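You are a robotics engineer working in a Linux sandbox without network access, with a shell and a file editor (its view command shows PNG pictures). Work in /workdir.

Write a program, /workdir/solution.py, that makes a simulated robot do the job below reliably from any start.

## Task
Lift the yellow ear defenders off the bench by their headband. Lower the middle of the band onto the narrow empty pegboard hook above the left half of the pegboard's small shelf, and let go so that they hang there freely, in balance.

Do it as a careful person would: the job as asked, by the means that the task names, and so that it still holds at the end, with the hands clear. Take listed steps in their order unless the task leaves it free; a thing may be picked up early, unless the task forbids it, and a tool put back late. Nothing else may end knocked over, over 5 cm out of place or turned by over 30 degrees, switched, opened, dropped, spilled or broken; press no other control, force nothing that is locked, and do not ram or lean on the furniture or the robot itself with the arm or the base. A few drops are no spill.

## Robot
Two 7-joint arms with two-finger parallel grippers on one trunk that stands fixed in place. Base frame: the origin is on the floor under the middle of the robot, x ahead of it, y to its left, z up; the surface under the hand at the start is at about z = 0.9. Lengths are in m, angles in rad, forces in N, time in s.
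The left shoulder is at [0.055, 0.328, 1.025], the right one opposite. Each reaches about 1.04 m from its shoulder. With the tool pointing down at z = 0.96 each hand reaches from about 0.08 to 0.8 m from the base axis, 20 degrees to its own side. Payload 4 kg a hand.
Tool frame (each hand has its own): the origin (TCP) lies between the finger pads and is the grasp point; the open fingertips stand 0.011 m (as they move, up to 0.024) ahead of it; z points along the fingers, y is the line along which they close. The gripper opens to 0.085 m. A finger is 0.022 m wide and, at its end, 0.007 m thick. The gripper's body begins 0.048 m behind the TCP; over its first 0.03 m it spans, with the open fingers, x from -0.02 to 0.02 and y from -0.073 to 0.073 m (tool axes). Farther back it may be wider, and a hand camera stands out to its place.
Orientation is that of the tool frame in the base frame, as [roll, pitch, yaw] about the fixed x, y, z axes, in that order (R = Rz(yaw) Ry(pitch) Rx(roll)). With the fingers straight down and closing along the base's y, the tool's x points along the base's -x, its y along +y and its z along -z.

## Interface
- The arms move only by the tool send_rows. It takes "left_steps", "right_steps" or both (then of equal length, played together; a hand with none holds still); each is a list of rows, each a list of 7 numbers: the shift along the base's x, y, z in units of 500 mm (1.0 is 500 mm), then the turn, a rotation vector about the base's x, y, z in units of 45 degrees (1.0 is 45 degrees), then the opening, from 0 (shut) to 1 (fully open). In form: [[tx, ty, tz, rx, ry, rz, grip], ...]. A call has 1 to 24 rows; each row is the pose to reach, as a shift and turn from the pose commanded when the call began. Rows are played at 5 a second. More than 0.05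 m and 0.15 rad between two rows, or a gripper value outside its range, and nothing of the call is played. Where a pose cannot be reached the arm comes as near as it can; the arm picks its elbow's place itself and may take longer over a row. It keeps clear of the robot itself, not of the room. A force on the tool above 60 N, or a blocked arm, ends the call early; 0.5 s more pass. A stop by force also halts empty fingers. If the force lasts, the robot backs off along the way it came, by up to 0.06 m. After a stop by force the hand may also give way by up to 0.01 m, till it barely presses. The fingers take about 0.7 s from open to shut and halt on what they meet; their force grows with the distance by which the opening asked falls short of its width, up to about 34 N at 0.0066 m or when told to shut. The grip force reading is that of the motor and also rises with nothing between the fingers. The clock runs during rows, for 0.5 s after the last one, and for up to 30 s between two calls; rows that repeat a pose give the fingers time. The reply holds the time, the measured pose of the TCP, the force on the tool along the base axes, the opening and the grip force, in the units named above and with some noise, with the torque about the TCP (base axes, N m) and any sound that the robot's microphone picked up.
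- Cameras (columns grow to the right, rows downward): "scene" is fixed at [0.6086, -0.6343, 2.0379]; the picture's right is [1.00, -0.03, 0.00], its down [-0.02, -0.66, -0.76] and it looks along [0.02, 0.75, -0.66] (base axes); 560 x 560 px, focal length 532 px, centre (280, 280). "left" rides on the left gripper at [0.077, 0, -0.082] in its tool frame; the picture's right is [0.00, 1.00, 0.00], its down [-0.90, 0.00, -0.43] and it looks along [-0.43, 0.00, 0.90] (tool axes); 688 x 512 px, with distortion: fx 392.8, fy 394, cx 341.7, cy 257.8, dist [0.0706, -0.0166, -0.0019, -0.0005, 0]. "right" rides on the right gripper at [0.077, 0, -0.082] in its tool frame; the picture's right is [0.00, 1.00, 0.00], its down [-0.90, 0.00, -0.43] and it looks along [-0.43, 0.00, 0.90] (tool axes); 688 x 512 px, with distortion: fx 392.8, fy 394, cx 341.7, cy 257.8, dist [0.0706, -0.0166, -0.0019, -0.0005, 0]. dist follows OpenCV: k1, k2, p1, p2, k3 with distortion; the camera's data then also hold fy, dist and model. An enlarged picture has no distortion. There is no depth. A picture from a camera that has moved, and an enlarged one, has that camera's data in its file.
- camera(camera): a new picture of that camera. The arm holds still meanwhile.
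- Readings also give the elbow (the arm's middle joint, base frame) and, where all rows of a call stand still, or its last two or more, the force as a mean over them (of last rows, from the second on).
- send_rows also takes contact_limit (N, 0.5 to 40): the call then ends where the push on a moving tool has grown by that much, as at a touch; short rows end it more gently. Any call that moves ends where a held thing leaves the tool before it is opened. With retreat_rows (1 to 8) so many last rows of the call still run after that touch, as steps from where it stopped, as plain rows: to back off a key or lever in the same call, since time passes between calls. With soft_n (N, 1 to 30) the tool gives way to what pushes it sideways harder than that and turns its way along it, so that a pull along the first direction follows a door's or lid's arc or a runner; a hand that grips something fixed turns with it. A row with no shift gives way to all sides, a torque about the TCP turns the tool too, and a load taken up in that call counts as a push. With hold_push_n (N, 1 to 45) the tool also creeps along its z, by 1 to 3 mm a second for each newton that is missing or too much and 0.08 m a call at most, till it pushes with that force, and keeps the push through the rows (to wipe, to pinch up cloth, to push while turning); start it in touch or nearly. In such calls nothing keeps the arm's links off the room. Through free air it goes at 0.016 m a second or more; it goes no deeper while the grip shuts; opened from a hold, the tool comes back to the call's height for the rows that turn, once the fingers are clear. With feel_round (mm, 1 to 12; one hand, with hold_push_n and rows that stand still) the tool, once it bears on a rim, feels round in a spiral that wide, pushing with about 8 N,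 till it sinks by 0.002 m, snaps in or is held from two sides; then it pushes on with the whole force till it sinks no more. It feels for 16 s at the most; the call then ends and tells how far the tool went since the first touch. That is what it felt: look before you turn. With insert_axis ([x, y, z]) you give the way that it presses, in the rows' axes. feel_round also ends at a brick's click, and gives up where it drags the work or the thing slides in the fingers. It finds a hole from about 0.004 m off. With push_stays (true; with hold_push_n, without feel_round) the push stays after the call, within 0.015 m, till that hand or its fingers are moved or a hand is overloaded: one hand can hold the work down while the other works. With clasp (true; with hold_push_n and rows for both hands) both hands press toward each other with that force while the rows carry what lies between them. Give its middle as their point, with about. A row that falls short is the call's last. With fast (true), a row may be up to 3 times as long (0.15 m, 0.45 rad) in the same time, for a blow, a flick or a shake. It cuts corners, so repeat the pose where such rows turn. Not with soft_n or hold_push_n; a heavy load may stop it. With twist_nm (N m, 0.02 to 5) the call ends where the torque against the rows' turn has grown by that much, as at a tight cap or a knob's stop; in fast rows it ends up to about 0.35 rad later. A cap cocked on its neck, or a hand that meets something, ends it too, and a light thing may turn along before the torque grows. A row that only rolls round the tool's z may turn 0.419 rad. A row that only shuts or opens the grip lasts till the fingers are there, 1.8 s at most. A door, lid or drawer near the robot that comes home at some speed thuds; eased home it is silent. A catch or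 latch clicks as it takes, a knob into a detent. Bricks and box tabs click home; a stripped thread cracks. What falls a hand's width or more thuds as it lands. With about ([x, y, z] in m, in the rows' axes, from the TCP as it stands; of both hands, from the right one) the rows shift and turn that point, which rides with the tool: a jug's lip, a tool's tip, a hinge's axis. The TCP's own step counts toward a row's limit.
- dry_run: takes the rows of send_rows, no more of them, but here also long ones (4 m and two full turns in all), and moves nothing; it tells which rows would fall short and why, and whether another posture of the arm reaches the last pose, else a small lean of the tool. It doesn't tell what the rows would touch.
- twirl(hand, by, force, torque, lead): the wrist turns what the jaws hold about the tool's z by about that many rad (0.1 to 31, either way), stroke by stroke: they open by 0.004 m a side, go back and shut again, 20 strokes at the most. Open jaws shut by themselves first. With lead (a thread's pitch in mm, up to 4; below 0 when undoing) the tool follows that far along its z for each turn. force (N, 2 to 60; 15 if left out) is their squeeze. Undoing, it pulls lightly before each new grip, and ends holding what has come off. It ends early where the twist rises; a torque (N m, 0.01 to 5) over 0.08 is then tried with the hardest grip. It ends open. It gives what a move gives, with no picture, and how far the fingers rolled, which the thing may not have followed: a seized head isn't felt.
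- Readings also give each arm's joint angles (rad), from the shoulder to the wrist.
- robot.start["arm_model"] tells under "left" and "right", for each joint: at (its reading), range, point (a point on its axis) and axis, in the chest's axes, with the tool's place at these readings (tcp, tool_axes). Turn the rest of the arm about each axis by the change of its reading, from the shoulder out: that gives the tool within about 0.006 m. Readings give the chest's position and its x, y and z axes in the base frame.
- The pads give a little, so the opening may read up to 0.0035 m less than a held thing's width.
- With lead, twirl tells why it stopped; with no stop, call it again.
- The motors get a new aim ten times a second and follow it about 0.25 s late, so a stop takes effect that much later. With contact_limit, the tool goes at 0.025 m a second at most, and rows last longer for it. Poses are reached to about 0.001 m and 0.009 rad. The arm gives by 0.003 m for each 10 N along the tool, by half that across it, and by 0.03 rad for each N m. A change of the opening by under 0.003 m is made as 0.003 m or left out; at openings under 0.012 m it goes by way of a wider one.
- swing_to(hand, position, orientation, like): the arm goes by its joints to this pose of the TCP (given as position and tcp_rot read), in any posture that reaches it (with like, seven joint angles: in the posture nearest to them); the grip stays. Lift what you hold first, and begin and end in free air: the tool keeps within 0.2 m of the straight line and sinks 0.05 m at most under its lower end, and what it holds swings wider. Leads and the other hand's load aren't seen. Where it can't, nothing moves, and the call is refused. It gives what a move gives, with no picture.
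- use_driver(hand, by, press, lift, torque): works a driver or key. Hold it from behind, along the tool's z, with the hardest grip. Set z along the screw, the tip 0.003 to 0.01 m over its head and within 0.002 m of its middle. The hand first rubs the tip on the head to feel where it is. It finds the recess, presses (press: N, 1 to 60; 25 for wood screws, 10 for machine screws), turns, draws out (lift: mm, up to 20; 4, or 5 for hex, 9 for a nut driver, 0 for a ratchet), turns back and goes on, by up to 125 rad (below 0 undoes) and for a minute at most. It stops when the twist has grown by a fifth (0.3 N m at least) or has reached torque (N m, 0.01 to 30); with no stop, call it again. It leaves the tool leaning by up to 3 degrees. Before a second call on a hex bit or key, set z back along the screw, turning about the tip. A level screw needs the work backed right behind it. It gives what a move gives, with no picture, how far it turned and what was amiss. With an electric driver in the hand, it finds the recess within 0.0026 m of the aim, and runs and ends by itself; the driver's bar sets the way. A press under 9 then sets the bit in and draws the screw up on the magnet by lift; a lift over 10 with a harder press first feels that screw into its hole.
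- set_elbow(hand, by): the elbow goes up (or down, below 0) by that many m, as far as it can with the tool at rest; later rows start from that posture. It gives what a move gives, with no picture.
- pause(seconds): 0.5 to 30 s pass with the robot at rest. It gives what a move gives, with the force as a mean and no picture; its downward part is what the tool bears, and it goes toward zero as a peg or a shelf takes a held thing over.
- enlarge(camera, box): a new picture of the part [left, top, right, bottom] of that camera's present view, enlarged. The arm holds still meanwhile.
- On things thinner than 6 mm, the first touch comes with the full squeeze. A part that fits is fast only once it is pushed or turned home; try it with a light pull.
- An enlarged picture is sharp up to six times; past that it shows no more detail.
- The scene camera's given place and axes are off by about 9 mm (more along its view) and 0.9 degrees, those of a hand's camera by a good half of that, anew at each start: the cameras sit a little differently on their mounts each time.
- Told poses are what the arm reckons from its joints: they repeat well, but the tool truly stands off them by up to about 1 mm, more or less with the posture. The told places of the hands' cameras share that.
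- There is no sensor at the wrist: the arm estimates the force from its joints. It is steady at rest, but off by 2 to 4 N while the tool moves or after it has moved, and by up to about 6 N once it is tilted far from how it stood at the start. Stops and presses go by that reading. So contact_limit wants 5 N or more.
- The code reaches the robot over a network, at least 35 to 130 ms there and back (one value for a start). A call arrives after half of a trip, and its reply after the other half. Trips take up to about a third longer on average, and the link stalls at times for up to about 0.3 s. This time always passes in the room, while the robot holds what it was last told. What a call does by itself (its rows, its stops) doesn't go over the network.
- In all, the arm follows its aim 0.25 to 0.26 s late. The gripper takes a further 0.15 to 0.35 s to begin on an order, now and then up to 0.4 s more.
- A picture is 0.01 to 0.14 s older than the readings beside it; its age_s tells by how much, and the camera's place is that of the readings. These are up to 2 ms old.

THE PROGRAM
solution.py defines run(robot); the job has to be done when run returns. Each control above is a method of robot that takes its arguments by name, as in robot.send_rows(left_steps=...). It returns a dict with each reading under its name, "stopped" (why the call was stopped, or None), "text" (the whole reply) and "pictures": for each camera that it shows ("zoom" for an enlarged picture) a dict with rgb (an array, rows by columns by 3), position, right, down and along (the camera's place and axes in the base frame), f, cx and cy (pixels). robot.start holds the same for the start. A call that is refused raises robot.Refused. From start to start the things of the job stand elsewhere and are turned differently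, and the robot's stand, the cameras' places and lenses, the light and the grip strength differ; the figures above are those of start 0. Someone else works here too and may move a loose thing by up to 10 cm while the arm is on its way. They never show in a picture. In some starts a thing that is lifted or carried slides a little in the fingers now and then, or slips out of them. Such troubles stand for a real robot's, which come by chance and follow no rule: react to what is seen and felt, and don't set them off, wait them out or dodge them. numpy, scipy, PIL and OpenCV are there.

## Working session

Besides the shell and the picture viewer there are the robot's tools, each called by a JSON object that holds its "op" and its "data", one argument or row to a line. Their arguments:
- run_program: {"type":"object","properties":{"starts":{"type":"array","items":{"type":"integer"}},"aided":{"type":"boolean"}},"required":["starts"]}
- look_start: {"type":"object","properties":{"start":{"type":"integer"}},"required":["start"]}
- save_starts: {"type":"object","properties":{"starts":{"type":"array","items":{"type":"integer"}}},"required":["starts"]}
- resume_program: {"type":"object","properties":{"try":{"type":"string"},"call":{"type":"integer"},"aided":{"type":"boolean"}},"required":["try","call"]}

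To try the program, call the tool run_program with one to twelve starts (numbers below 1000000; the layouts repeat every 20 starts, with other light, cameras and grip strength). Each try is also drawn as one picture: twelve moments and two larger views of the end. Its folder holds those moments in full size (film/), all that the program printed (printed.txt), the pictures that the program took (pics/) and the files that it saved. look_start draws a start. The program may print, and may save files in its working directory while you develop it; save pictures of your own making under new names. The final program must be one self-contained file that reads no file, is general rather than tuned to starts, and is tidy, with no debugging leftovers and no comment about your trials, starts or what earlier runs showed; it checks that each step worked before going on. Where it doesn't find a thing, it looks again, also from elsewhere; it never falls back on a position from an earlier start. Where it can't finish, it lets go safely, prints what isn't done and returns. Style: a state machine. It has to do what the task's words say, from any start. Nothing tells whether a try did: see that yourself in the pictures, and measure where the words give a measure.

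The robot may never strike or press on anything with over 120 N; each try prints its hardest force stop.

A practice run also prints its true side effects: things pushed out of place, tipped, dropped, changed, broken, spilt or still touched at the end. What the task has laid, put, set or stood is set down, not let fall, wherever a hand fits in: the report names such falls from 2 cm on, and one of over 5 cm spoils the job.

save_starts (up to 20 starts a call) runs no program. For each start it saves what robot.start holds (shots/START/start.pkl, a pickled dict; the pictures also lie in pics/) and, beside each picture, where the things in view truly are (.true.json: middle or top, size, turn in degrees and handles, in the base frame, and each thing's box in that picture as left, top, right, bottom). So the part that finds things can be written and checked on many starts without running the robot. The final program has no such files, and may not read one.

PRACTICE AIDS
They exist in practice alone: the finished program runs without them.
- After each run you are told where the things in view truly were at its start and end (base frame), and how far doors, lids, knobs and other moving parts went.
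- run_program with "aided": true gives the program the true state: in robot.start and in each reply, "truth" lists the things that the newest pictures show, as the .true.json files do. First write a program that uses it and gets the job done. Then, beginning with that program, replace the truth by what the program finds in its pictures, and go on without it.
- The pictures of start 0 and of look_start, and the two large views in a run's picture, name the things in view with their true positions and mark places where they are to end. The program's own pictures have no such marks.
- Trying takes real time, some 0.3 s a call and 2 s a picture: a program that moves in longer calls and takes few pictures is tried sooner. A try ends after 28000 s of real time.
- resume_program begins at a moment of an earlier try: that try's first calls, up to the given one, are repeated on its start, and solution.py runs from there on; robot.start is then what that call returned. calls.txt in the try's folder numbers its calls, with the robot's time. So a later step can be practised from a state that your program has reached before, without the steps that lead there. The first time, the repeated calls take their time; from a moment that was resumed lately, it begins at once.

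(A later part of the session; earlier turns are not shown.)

View /workdir/m0.png

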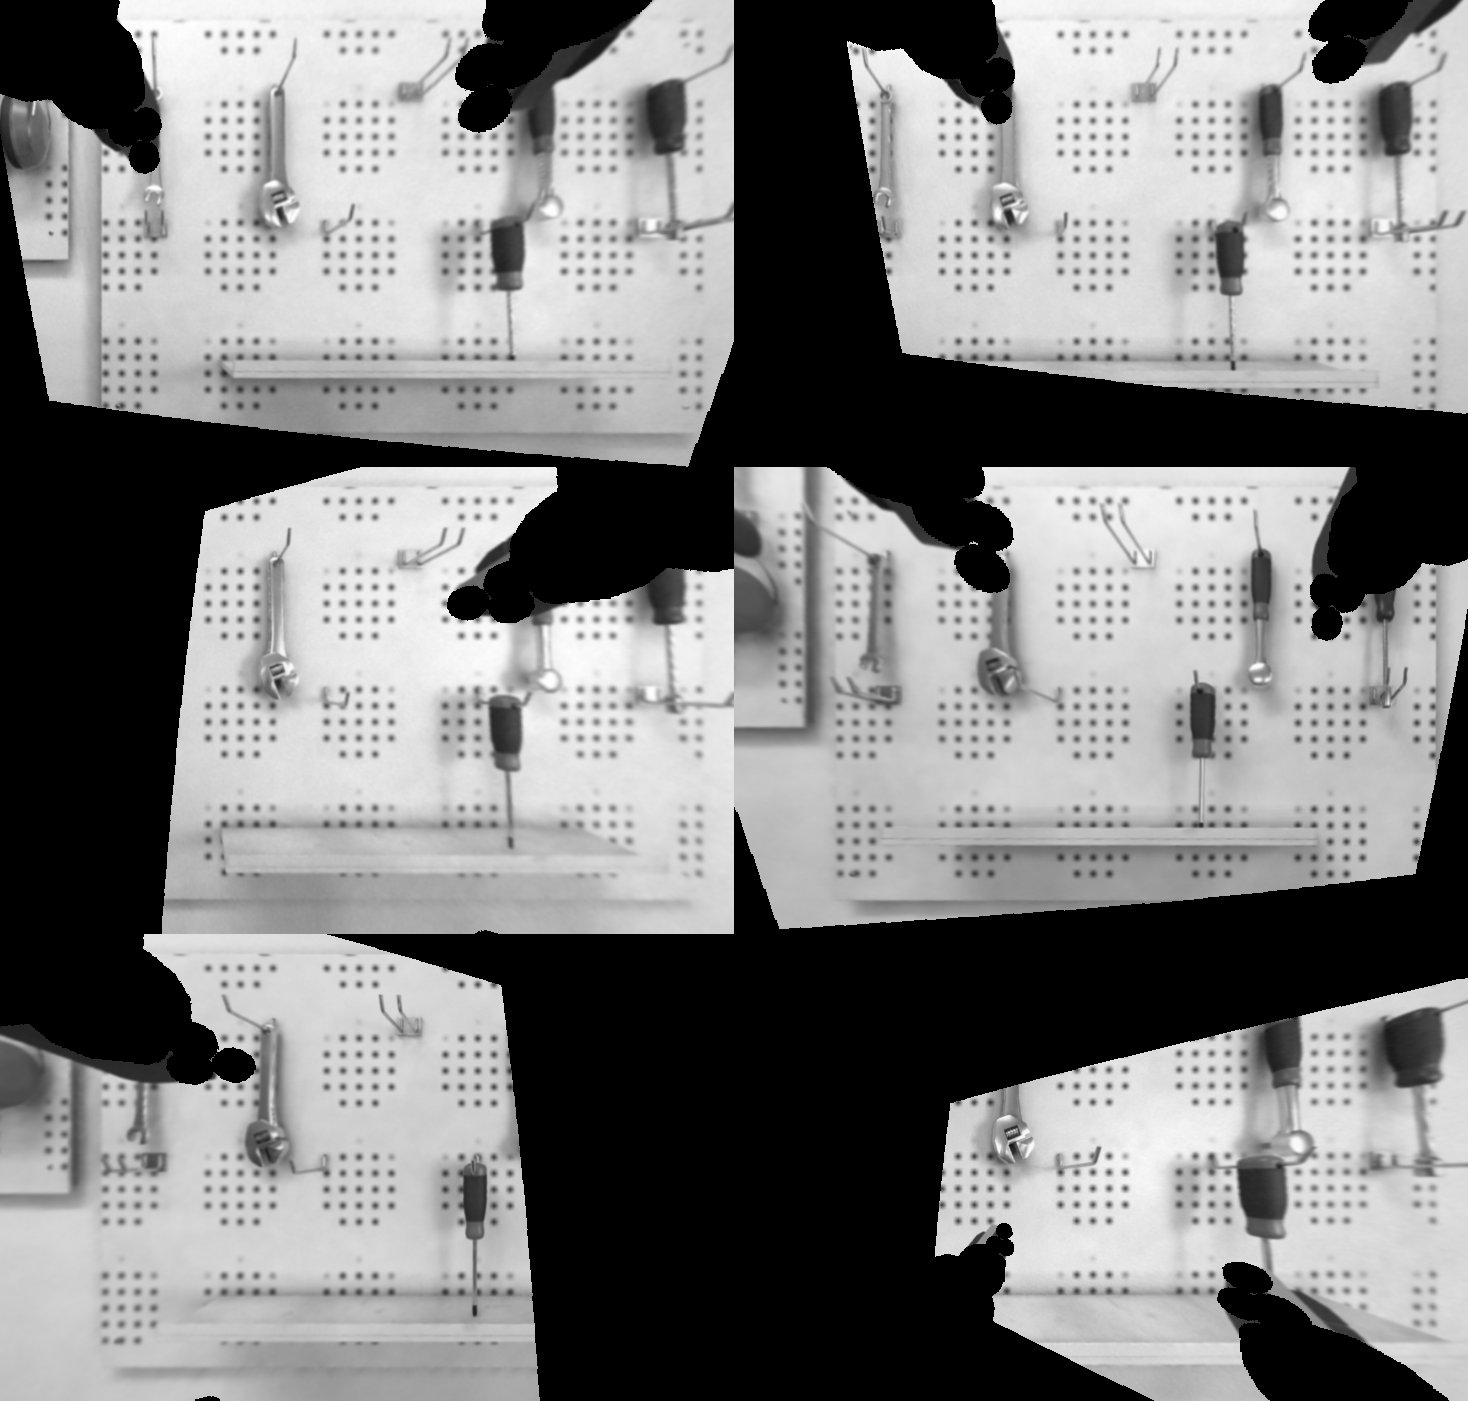

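```bash
cd /workdir; ls; ls parts dev runs; cat parts/p0_head.py; cat parts/p1_motion.py
```

```text
dev
m0.png
m1.png
parts
pics
runs
shots
solution.py
start0
dev:
base.py
fake.py
fitm.py
io_.py
mont.py
ns.py
phys.py
survey_run.py
t1.py
t2.py
t3.py
t4.py
t5.py
views.pkl

parts:
p0_head.py
p1_motion.py
p2_views.py
p3_board.py

runs:
002_start0
003_start0
004_start11
005_start1
005_start10
005_start15
005_start16
005_start5
005_start6
"""Hang the yellow ear defenders on the narrow, empty pegboard hook.

The hand cameras calibrate themselves on the pegboard's holes and measure the hook,
the bench fittings and the defenders. The hook is near the end of the left arm's
reach, so that hand has to hold the band at a slant, beside its middle. Where it
cannot take this grip at once, a hand first lays the defenders on a bare spot where
it can. The right camera then guides the band's middle onto the hook.

Poses are 4 x 4 matrices in the base frame; lengths are in m, angles in rad.
"""
import itertools
from collections import Counter, namedtuple

import cv2
import numpy as np
from scipy import ndimage
from scipy.optimize import least_squares
from scipy.spatial import cKDTree
from scipy.spatial.transform import Rotation
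from scipy.special import expit

AHEAD, LEFT, UP = np.eye(3)
BENCH_Z = 0.9
FULL_OPENING = 0.085


class Setback(Exception):
    """A step did not work; the state machine decides how to go on."""


# ------------------------------------------------------------------ geometry

def unit(v):
    v = np.asarray(v, float)
    return v / np.linalg.norm(v, axis=-1, keepdims=True)


def turn(rotvec):
    return Rotation.from_rotvec(rotvec).as_matrix()


def make_pose(position, axes=np.eye(3)):
    pose = np.eye(4)
    pose[:3, :3], pose[:3, 3] = axes, position
    return pose


def axes_from(z, towards_x):
    z = unit(z)
    x = unit(towards_x - z * np.dot(towards_x, z))
    return np.column_stack([x, np.cross(z, x), z])


def inverse(pose):
    return np.linalg.inv(pose)


def place(pose, points):
    """Points given in a frame, or in each of a stack of frames, in the base frame."""
    points = np.asarray(points, float)
    if points.ndim == 1:
        return pose[..., :3, :3] @ points + pose[..., :3, 3]
    return points @ np.swapaxes(pose[..., :3, :3], -1, -2) + pose[..., None, :3, 3]


def shifted(pose, by):
    moved = pose.copy()
    moved[..., :3, 3] += by
    return moved


def backed(pose, distance):
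    """A tool pose drawn back along the fingers."""
    return shifted(pose, -distance * pose[..., :3, 2])


def difference(start, end):
    """Shift and rotation vector that lead from one pose to another."""
    rotation = end[..., :3, :3] @ np.swapaxes(start[..., :3, :3], -1, -2)
    return end[..., :3, 3] - start[..., :3, 3], Rotation.from_matrix(rotation).as_rotvec()


def apart(first, second):
    """Distance and angle between two poses."""
    return tuple(np.linalg.norm(part) for part in difference(first, second))


def grid(*ranges):
    return np.stack(np.meshgrid(*ranges, indexing="ij"), -1).reshape(-1, len(ranges))


# ------------------------------------------------------------------ arms and room

CAMERA_IN_TOOL = make_pose([0.077, 0, -0.082], axes_from([-0.431, 0, 0.902], LEFT))
WRIST_BEHIND_TCP = 0.31
WRIST_REACH = 0.728
JOINT_MARGIN = 0.12
SWING_MARGIN = 0.025


def hand_spheres(opening):
    """Rows of x, y, z, radius that enclose gripper, camera and wrist, in tool axes."""
    half = opening / 2
    one_side = [(x, half + 0.003, z, 0.005) for x in (-0.006, 0.006) for z in (0.019, 0.004)]
    one_side += [(0, half + 0.006, -0.010, 0.013), (0, half + 0.010, -0.034, 0.021),
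                 (0, half / 2 + 0.032, -0.062, 0.023), (0, 0.028, -0.095, 0.030),
                 (0.058, 0.026, -0.152, 0.026), (-0.042, 0.012, -0.102, 0.024)]
    middle = [(0, 0, -0.070, 0.028), (0, 0, -0.125, 0.042), (0.084, 0, -0.097, 0.025),
              (0.052, 0, -0.110, 0.014), (0, 0, -0.170, 0.048), (0, 0, -0.215, 0.050),
              (0, 0, -0.262, 0.055)]
    return np.vstack([one_side, np.array(one_side) * [1, -1, 1, 1], middle])


def moved_spheres(pose, spheres):
    centres = place(pose, spheres[:, :3])
    radii = np.broadcast_to(spheres[:, 3:], centres.shape[:-1] + (1,))
    return np.concatenate([centres, radii], -1)


def sphere_gap(first, second):
    """Least gap between two sets of spheres, for each entry of a stack."""
    a, b = first[..., :3], second[..., :3]
    squares = ((a * a).sum(-1)[..., :, None] + (b * b).sum(-1)[..., None, :]
               - 2 * a @ np.swapaxes(b, -1, -2))
    gaps = np.sqrt(np.maximum(squares, 0)) - first[..., :, None, 3] - second[..., None, :, 3]
    return gaps.min((-1, -2))


def box_gap(spheres, boxes):
    """Least gap between spheres and boxes (pairs of a low and a high corner)."""
    least = np.full(spheres.shape[:-2], np.inf)
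    for low, high in boxes:
        beyond = np.maximum(low - spheres[..., :3], spheres[..., :3] - high)
        gaps = np.linalg.norm(np.maximum(beyond, 0), axis=-1) + np.minimum(beyond.max(-1), 0)
        least = np.minimum(least, (gaps - spheres[..., 3]).min(-1))
    return least


class Kinematics:
    """Forward and inverse kinematics of one arm, for many postures at once."""

    def __init__(self, start, name):
        model = start["arm_model"][name]
        chest = make_pose(start["chest position"], np.transpose(start["chest axes"]))
        self.zero = np.array(model["at"])
        self.low, self.high = np.transpose(model["range"])
        self.points = place(chest, model["point"])
        self.axes = unit(model["axis"]) @ chest[:3, :3].T
        self.skews = np.array([np.cross(np.eye(3), axis) for axis in self.axes])
        tool_axes = Rotation.from_matrix(np.transpose(model["tool_axes"])).as_matrix()
        self.tool = chest @ make_pose(model["tcp"], tool_axes)
        self.seeds = np.random.default_rng(0).uniform(self.low, self.high, (200, 7)) * 0.8

    def forward(self, postures):
        """Tool poses, joint points and joint axes."""
        angles = (np.atleast_2d(postures) - self.zero)[:, :, None, None]
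        turns = np.eye(3) + np.sin(angles) * self.skews + (1 - np.cos(angles)) * (self.skews @ self.skews)
        link = np.tile(np.eye(4), (len(angles), 1, 1))
        points, axes = [], []
        for j in range(7):
            points.append(place(link, self.points[j]))
            axes.append(link[:, :3, :3] @ self.axes[j])
            link[:, :3, :3] = link[:, :3, :3] @ turns[:, j]
            link[:, :3, 3] = points[-1] - link[:, :3, :3] @ self.points[j]
        return link @ self.tool, np.stack(points, 1), np.stack(axes, 1)

    def solve(self, goals, seeds, rounds=25):
        """Postures near the seeds for the tool poses, and which of them get there."""
        q = np.array(np.atleast_2d(seeds), float)
        for _ in range(rounds):
            tools, points, axes = self.forward(q)
            shift, rotvec = difference(tools, goals)
            error = np.hstack([shift, 0.3 * rotvec])
            rates = np.concatenate([np.cross(axes, tools[:, None, :3, 3] - points), 0.3 * axes], 2)
            damping = (0.1 * (error ** 2).sum(1) + 1e-5)[:, None, None] * np.eye(6)
            normal = np.swapaxes(rates, 1, 2) @ rates + damping
            step = (rates @ np.linalg.solve(normal, error[:, :, None]))[:, :, 0]
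            q = q + step / np.maximum(1, 2 * np.abs(step).max(1, keepdims=True))
            q = np.clip(q, self.low + JOINT_MARGIN, self.high - JOINT_MARGIN)
        return q, np.linalg.norm(error, axis=1) < 5e-4

    def in_reach(self, goals):
        wrists = backed(goals, WRIST_BEHIND_TCP)[..., :3, 3]
        return np.linalg.norm(wrists - self.points[1], axis=-1) < WRIST_REACH

    def postures(self, goals, tries, near):
        """Postures that reach any of the tool poses, and the index of each one's pose."""
        seeds = np.vstack([near, self.seeds[:tries - 1]])
        index = np.repeat(np.flatnonzero(self.in_reach(goals)), tries)
        if not len(index):
            return np.empty((0, 7)), index
        q, reached = self.solve(goals[index], np.tile(seeds, (len(index) // tries, 1)))
        return q[reached], index[reached]

    def awkwardness(self, postures):
        """Cost of joints near their ends and of a low or far-flung elbow."""
        slack = np.minimum(postures - self.low, self.high - postures)
        elbows = self.forward(postures)[1][:, 3] - self.points[1]
        return (3 * np.maximum(0.6 - slack, 0).sum(1) - 6 * elbows[:, 2]
                + 20 * np.maximum(-0.05 - elbows[:, 0], 0))

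    def effort(self, first, second):
        """Cost of straight swings between postures: joint travel and the tool's way."""
        first, second = np.broadcast_arrays(np.atleast_2d(first), np.atleast_2d(second))
        way = np.stack([self.forward(q)[0][:, :3, 3] for q in np.linspace(first, second, 6)])
        length = np.linalg.norm(np.diff(way, axis=0), axis=2).sum(0)
        return 0.4 * np.linalg.norm(second - first, axis=1) + 4 * length


class Arm:
    """One arm: its readings, what it carries, and its checked movements."""

    def __init__(self, robot, name, readings, obstacles):
        self.robot, self.name = robot, name
        self.readings, self.obstacles = readings, obstacles
        self.kin = Kinematics(robot.start, name)
        self.other = None
        self.aim = self.tool
        self.grip = 1.0
        self.load = np.empty((0, 4))

    @property
    def tool(self):
        axes = Rotation.from_euler("xyz", self.readings[self.name + "_tcp_rot"]).as_matrix()
        return make_pose(self.readings[self.name + "_position"], axes)

    @property
    def posture(self):
        return np.array(self.readings[self.name + "_joint angles"])

    @property
    def opening(self):
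        return self.readings[self.name + "_opening"]

    def spheres(self, postures, opening=None, load=None):
        """Spheres of the upper arm, of the forearm, and of the hand with its load."""
        tools, joints, _ = self.kin.forward(postures)
        shoulder, elbow, wrist = joints[:, 1], joints[:, 3], joints[:, 5]

        def link(start, end):
            centres = np.linspace(start, end, 7, axis=1)
            return np.concatenate([centres, np.full((len(centres), 7, 1), 0.062)], 2)

        hand = hand_spheres(self.opening if opening is None else opening)
        carried = np.vstack([hand, self.load if load is None else load])
        return link(shoulder, elbow), link(elbow, wrist), moved_spheres(tools, carried)

    def clearance(self, postures, opening=None, load=None, alone=False):
        """Gap of each posture to the room, the arm itself and the other arm."""
        upper, fore, hand = self.spheres(postures, opening, load)
        whole = np.concatenate([upper[:, 2:], fore, hand], 1)
        gap = np.minimum(box_gap(whole, self.obstacles()), sphere_gap(hand, upper))
        if alone:
            return gap
        other = np.concatenate(self.other.spheres(self.other.posture), 1)[0]
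        return np.minimum(gap, sphere_gap(whole, other) - 0.02)

    def _is_free(self, start, end, least):
        steps = int(np.abs(end - start).max() / 0.03) + 2
        way = np.linspace(start, end, steps)
        from_ends = np.minimum(np.abs(way - start).max(1), np.abs(way - end).max(1))
        needed = np.minimum(SWING_MARGIN, least + 0.04 * from_ends)
        return all((self.clearance(way[part]) >= needed[part]).all()
                   for part in (slice(None, None, 6), slice(None)))

    def _route(self, goal):
        """Postures that lead to the goal past all obstacles, or None."""
        start = self.posture
        least = self.clearance([start, goal]).min() - 0.004
        if self._is_free(start, goal, least):
            return [goal]
        rng = np.random.default_rng(1)
        vias = start + rng.random((2500, 1)) * (goal - start)
        vias += rng.normal(size=vias.shape) * rng.uniform(0.1, 0.8, (len(vias), 1))
        vias = np.clip(vias, self.kin.low + 2 * JOINT_MARGIN, self.kin.high - 2 * JOINT_MARGIN)
        vias = vias[self.clearance(vias) > SWING_MARGIN]
        if len(vias):
            order = np.argsort(self.kin.effort(start, vias) + self.kin.effort(vias, goal))
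            for via in vias[order[:300]]:
                if self._is_free(start, via, least) and self._is_free(via, goal, least):
                    return [via, goal]
        return None

    def _take(self, reply):
        self.readings.update({key: value for key, value in reply.items() if key != "pictures"})
        return reply["stopped"]

    def _swing_straight(self, end, watch):
        start = self.posture
        pieces = int(np.abs(end - start).max() / 0.9) + 1
        for q in np.linspace(start, end, pieces + 1)[1:]:
            goal = self.kin.forward(q)[0][0]
            stopped = self._take(self.robot.swing_to(
                hand=self.name, position=goal[:3, 3].tolist(), like=q.tolist(),
                orientation=Rotation.from_matrix(goal[:3, :3]).as_euler("xyz").tolist()))
            self.aim = self.tool if stopped else goal
            if stopped:
                raise Setback(f"the {self.name} arm was stopped: {stopped}")
            if watch:
                watch()

    def swing(self, goals, watch=None):
        """Go by the joints to the first of these postures to which there is a free way."""
        for goal in goals[:6]:
            route = self._route(goal)
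            if route is None:
                continue
            try:
                for q in route:
                    self._swing_straight(q, watch)
                return
            except self.robot.Refused:
                continue
        raise Setback(f"the {self.name} arm finds no free way")

    def ranked_postures(self, goals, least=SWING_MARGIN):
        """Postures for any of the tool poses that keep clear of everything, best first."""
        q, _ = self.kin.postures(np.array(goals), max(200 // len(goals), 30), self.posture)
        if len(q):
            q = q[self.clearance(q) > least]
        if len(q):
            q = q[np.argsort(self.kin.effort(self.posture, q) + self.kin.awkwardness(q))]
        distinct = []
        for candidate in q:
            if all(np.abs(candidate - kept).max() > 0.5 for kept in distinct):
                distinct.append(candidate)
        return distinct

    def look(self, eye, target, rolls=(0, 0.8, -0.8, 1.6, -1.6)):
        """Aim the hand camera; at roll 0 it rides above the gripper."""
        axes = axes_from(np.subtract(target, eye), np.cross(np.subtract(target, eye), UP))
        cameras = [make_pose(eye, axes @ turn([0, 0, roll]) @ turn([-0.15, 0, 0])) for roll in rolls]
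        self.swing(self.ranked_postures([camera @ inverse(CAMERA_IN_TOOL) for camera in cameras]))

    def slide(self, goal, step=0.02, **limits):
        """Move the tool along a straight line. Tells whether it arrived."""
        shift, rotvec = difference(self.aim, goal)
        count = int(max(np.linalg.norm(shift) / step, np.linalg.norm(rotvec) / 0.06)) + 1
        whole = np.concatenate([shift / 0.5, rotvec / (np.pi / 4)])
        for done in range(0, count, 24):
            rows = [(whole * (k + 1) / count).tolist() + [self.grip] for k in range(min(24, count - done))]
            if self._take(self.robot.send_rows(**{self.name + "_steps": rows}, **limits)):
                break
        distance, angle = apart(self.tool, goal)
        arrived = not self.readings["stopped"] and distance < 0.005 and angle < 0.04
        self.aim = goal if arrived else self.tool
        return arrived

    def set_opening(self, opening):
        self.grip = float(opening / FULL_OPENING)
        self._take(self.robot.send_rows(**{self.name + "_steps": [[0.0] * 6 + [self.grip]] * 3}))

    def upward_force(self):
        self._take(self.robot.pause(seconds=0.6))
        return self.readings[self.name + "_contact_force"][2]
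```

```bash
cd /workdir; cat parts/p2_views.py; cat parts/p3_board.py; cat dev/ns.py dev/t5.py dev/survey_run.py
```

```text
# ------------------------------------------------------------------ pictures

class Camera:
    """What is learnt about one camera: how it sits on its mount, and its colour cast."""

    def __init__(self, name):
        self.name = name
        self.mount = np.eye(4)
        self.cast = np.zeros(2)


class View:
    """One picture, free of distortion. `hands` are spheres whose pixels are ignored."""

    def __init__(self, camera, picture, hands):
        self.camera = camera
        axes = np.column_stack([picture["right"], picture["down"], picture["along"]])
        self.told = make_pose(picture["position"], Rotation.from_matrix(axes).as_matrix())
        self.focal = np.array([picture["f"], picture.get("fy", picture["f"])], float)
        self.centre = np.array([picture["cx"], picture["cy"]], float)
        rgb = np.ascontiguousarray(picture["rgb"], np.uint8)
        self.size = np.array(rgb.shape[1::-1])
        valid = np.ones(rgb.shape[:2], np.uint8)
        if "dist" in picture:
            matrix = np.eye(3)
            matrix[:2, :2], matrix[:2, 2] = np.diag(self.focal), self.centre
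            rgb, valid = (cv2.undistort(image, matrix, np.array(picture["dist"], float))
                          for image in (rgb, valid))
        self.valid = cv2.erode(valid, np.ones((7, 7)), borderValue=0) > 0
        self.valid &= ~self._covered_by(hands)
        logs = np.log(cv2.GaussianBlur(rgb.astype(np.float32), (0, 0), 0.7) + 8)
        self.light = logs.mean(2)
        self.raw_tint = -np.diff(logs, axis=2)

    def _covered_by(self, spheres):
        covered = np.zeros(self.size[::-1], np.uint8)
        centres = place(inverse(self.pose), spheres[:, :3])
        angles = np.linspace(0, 2 * np.pi, 16)
        for centre, radius in zip(centres, spheres[:, 3]):
            if centre[2] > radius + 0.005:
                across = axes_from(centre, AHEAD + 0.1 * LEFT)[:, :2]
                rim = centre + radius * np.column_stack([np.cos(angles), np.sin(angles)]) @ across.T
                pixels = rim[:, :2] / rim[:, 2:] * self.focal + self.centre
                cv2.fillConvexPoly(covered, np.clip(pixels, -9999, 9999).astype(np.int32), 1)
        return covered > 0

    @property
    def pose(self):
        return self.told @ self.camera.mount

    @property
    def eye(self):
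        return self.pose[:3, 3]

    @property
    def tint(self):
        """Log ratios of red to green and of green to blue; both are zero on grey."""
        return np.moveaxis(self.raw_tint - self.camera.cast, 2, 0)

    def project(self, points):
        local = (points - self.eye) @ self.pose[:3, :3]
        return local[..., :2] / np.maximum(local[..., 2:], 1e-3) * self.focal + self.centre

    def rays(self, pixels):
        flat = (np.atleast_2d(pixels) - self.centre) / self.focal
        return unit(np.column_stack([flat, np.ones(len(flat))]) @ self.pose[:3, :3].T)

    def pixels_per_metre(self, point):
        return self.focal[0] / max((point - self.eye) @ self.pose[:3, 2], 0.05)

    def read(self, image, pixels):
        """Values of an image at these pixels; NaN where the picture shows nothing."""
        where = np.moveaxis(pixels, -1, 0)[::-1]
        values = ndimage.map_coordinates(image, where, order=1, output=np.float32)
        return np.where(ndimage.map_coordinates(self.valid, where, order=0), values, np.nan)

    def sample(self, image, points):
        return self.read(image, self.project(points))

    def yellow(self):
        red, green = self.tint
        return expit((green - 0.45) / 0.05) * expit((0.42 - red) / 0.04) * expit(red / 0.04)

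    def dark_grey(self):
        red, green = self.tint
        return expit((0.16 - np.abs(red + green)) / 0.04) * expit((np.log(125) - self.light) / 0.12)

    def red(self):
        return expit((self.tint[0] - 0.5) / 0.06)

    def wood(self):
        red, green = self.tint
        return expit((0.17 - np.hypot(red - 0.19, green - 0.19)) / 0.02)


def mean_seen(values, axis=0, least=1):
    """Mean that leaves out NaN; NaN where fewer than `least` values remain."""
    seen = np.isfinite(values)
    count = seen.sum(axis)
    return np.where(count >= least, np.where(seen, values, 0).sum(axis) / np.maximum(count, 1), np.nan)


# ------------------------------------------------------------------ pegboard

def find_holes(view):
    """Pixels of round dark spots."""
    spots = [cv2.GaussianBlur(view.light, (0, 0), 1.8 * s) - cv2.GaussianBlur(view.light, (0, 0), s)
             for s in (2.0, 3.2)]
    strength = np.maximum(*spots)
    gy, gx = np.gradient(strength)
    (gyy, gxy), gxx = np.gradient(gy), np.gradient(gx, axis=1)
    determinant = gxx * gyy - gxy ** 2
    peaks = ((strength == cv2.dilate(strength, np.ones((7, 7)))) & (strength > 0.07)
             & (determinant > 0.15 * (gxx + gyy) ** 2) & ndimage.binary_erosion(view.valid, iterations=8))
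    v, u = np.nonzero(peaks)
    du = (gxy * gy - gyy * gx)[peaks] / determinant[peaks]
    dv = (gxy * gx - gxx * gy)[peaks] / determinant[peaks]
    return np.column_stack([u + np.clip(du, -1, 1), v + np.clip(dv, -1, 1)])


class Board:
    """The pegboard's plane. Fitting it to the holes also calibrates the cameras."""

    def __init__(self):
        self.views, self.holes = [], []
        self.frame = np.eye(4)  # x into the board, y along it to the left, z up

    def add(self, view):
        self.views.append(view)
        self.holes.append(find_holes(view))

    def _spots(self):
        """Each picture's holes as places on the board."""
        spots, to_board = [], inverse(self.frame)
        for view, holes in zip(self.views, self.holes):
            eye, rays = place(to_board, view.eye), view.rays(holes) @ self.frame[:3, :3]
            spots.append((eye - eye[0] * rays / np.maximum(rays[:, :1], 0.05))[:, 1:])
        return spots

    def _matches(self, offset, tolerance):
        """Holes that two pictures share, allowing for one common offset between them."""
        spots, matches = self._spots(), []
        trees = [cKDTree(s) for s in spots]
        for i, j in itertools.combinations(range(len(spots)), 2):
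            pairs = trees[i].sparse_distance_matrix(trees[j], offset + tolerance, output_type="ndarray")
            if len(pairs) < 12:
                continue
            gaps = spots[i][pairs["i"]] - spots[j][pairs["j"]]
            votes = cKDTree(gaps).query_ball_point(gaps, tolerance, return_length=True)
            agree = np.linalg.norm(gaps - gaps[votes.argmax()], axis=1) < tolerance
            if agree.sum() >= 12:
                matches.append((i, j, pairs["i"][agree], pairs["j"][agree]))
        return matches

    def locate(self):
        """Sweep a plane through the room to where the pictures agree best."""
        def shared(distance):
            self.frame = make_pose(distance * AHEAD)
            return sum(len(match[2]) for match in self._matches(0.012, 0.003))

        distances = np.arange(0.65, 1.15, 0.006)
        counts = ndimage.uniform_filter1d([float(shared(d)) for d in distances], 3)
        if shared(distances[counts.argmax()]) < 150:
            raise Setback("the pegboard was not found")
        self.calibrate(0.02)

    def calibrate(self, offset=0.006):
        cameras = list(dict.fromkeys(view.camera for view in self.views))
        spread = np.tile([0.004] * 3 + [0.006] * 3, len(cameras))

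        def misfit(x, matches):
            self.frame = make_pose(x[0] * AHEAD, turn(x[1] * UP))
            for camera, mount in zip(cameras, x[2:].reshape(-1, 6)):
                camera.mount = make_pose(mount[:3], turn(mount[3:]))
            spots = self._spots()
            gaps = [(spots[i][a] - spots[j][b]).ravel() / 0.001 for i, j, a, b in matches]
            return np.concatenate(gaps + [2 * x[2:] / spread])

        x = np.concatenate([[self.frame[0, 3], difference(np.eye(4), self.frame)[1][2]]]
                           + [np.concatenate(difference(np.eye(4), c.mount)) for c in cameras])
        for window, tolerance in ((offset, 0.004), (0.003, 0.003), (0.002, 0.002)):
            matches = self._matches(window, tolerance)
            x = least_squares(misfit, x, args=(matches,), loss="soft_l1", x_scale=0.005, max_nfev=15).x
            errors = np.abs(misfit(x, matches))
        if len(errors) < 300 or np.median(errors) > 0.8:
            raise Setback("the pictures of the pegboard do not agree")
        for camera in cameras:
            self._balance(camera)
        return len(errors), np.median(errors)

    def _balance(self, camera):
        """Take the board between its holes for white."""
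        tints = []
        for view, holes in zip(self.views, self.holes):
            if view.camera is camera:
                u, v = np.clip(holes + 7, 0, view.size - 1).astype(int).T
                tints.append(view.raw_tint[v, u])
        camera.cast = np.median(np.vstack(tints), axis=0)


import glob,pickle,json,time,os
for _f in sorted(glob.glob('/workdir/parts/p*.py')): exec(compile(open(_f).read(),_f,'exec'))
from PIL import Image
np.set_printoptions(precision=4,suppress=True,linewidth=170)
def hands_of(rd):
    return np.vstack([moved_spheres(make_pose(rd[h+'_position'],Rotation.from_euler('xyz',rd[h+'_tcp_rot']).as_matrix()),hand_spheres(rd[h+'_opening'])) for h in('left','right')])
def survey(n):
    log,st=pickle.load(open(f'/workdir/runs/005_start{n}/views.pkl','rb')); cams={h:Camera(h) for h in('left','right')}
    V=[]
    for tag,h,p,rd in log:
        v=View(cams[h],p,hands_of(rd)); v.tag=tag; v.pic=p; V.append(v)
    return V,cams,st
def undist(v):
    p=v.pic
    if 'dist' not in p: return p['rgb'].copy()
    return cv2.undistort(p['rgb'],np.array([[p['f'],0,p['cx']],[0,p['fy'],p['cy']],[0,0,1]]),np.array(p['dist']))
def sheet(ims,cols,scale=1,name='/workdir/m0.png'):
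    h=max(i.shape[0] for i in ims); w=max(i.shape[1] for i in ims); W=np.zeros((h*((len(ims)+cols-1)//cols),w*cols,3),np.uint8)
    for k,i in enumerate(ims):
        if i.ndim==2: i=np.dstack([i]*3)
        W[k//cols*h:][:i.shape[0],k%cols*w:k%cols*w+i.shape[1]]=np.clip(np.nan_to_num(i),0,255)
    Image.fromarray(cv2.resize(W,None,fx=scale,fy=scale,interpolation=cv2.INTER_AREA)).save(name)
from ns import *
for n in (1,5,6,10,15,16):
    V,cams,st=survey(n); B=Board(); t=time.time()
    for v in V:
        if v.tag=='far': B.add(v)
    B.locate(); m=lambda:[np.concatenate(difference(np.eye(4),c.mount))*1000 for c in cams.values()]
    print(n,[len(h) for h in B.holes],B.frame[0,3].round(4),B.frame[1,0].round(4),np.round(m(),1).ravel(),round(time.time()-t,1))
    for v in V:
        if v.tag=='near': B.add(v)
    print('   ',B.calibrate(),B.frame[0,3].round(4),B.frame[1,0].round(4),np.round(m(),1).ravel(),[c.cast.round(2) for c in cams.values()])
P=grid([0],np.arange(1.95,1.25,-0.0015),np.arange(0.55,-0.55,-0.0015))[:,[0,2,1]]
ims=[]
for v in B.views[:6]:
    im=np.exp(v.sample(v.light,place(B.frame,P))).reshape(467,-1)-8; ims.append(im)
sheet(ims,2)
import pickle,time
def run(robot):
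    rd={k:v for k,v in robot.start.items() if k!='pictures'}
    boxes=np.array([[(0.15,-2,0),(2,2,1.0)],[(0.52,0.12,0),(2,0.25,1.2)],[(0.57,0.13,0),(0.65,0.24,1.38)],[(0.76,-2,0),(2,2,3)]])
    L=Arm(robot,'left',rd,lambda:boxes); R=Arm(robot,'right',rd,lambda:boxes); L.other,R.other=R,L
    log=[]
    def shot(a,tag,eye,at,rolls):
        t=time.process_time(); t0=rd['t']
        try: a.look(eye,at,rolls)
        except Setback as e: print(tag,eye,e); return
        p=robot.camera(camera=a.name)['pictures'][a.name]; log.append((tag,a.name,p,dict(rd)))
        print(tag,a.name,eye,a.posture.round(2),'cpu %.1f sim %.1f'%(time.process_time()-t,rd['t']-t0))
    H=np.array([0.81,0.064,1.6])
    for tr in robot.start.get('truth',[]):
        if 'hook' in tr['name']: H[1]=tr['top'][1]
    shot(L,'far',(0.33,0.30,1.48),(0.9,0.10,1.55),(np.pi,))
    shot(L,'far',(0.33,0.12,1.55),(0.9,-0.08,1.62),(np.pi,))
    shot(L,'far',(0.36,0.25,1.66),(0.9,0.05,1.52),(1.57,-1.57))
    shot(R,'far',(0.33,-0.30,1.48),(0.9,-0.10,1.55),(np.pi,))
    shot(R,'far',(0.36,-0.20,1.66),(0.9,0.0,1.52),(1.57,-1.57))
    shot(L,'near',H+(-0.22,0.15,0.0),H,(0,))
    shot(L,'near',H+(-0.22,-0.05,0.05),H,(0.8,-0.8))
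    shot(L,'bench',(0.30,0.10,1.38),(0.60,0.03,0.95),(np.pi,2.4,-2.4))
    shot(R,'near',H+(-0.22,-0.25,-0.03),H,(0,))
    shot(R,'bench',(0.33,-0.25,1.35),(0.60,-0.02,0.95),(np.pi,2.4,-2.4))
    pickle.dump((log,robot.start),open('views.pkl','wb'))
```

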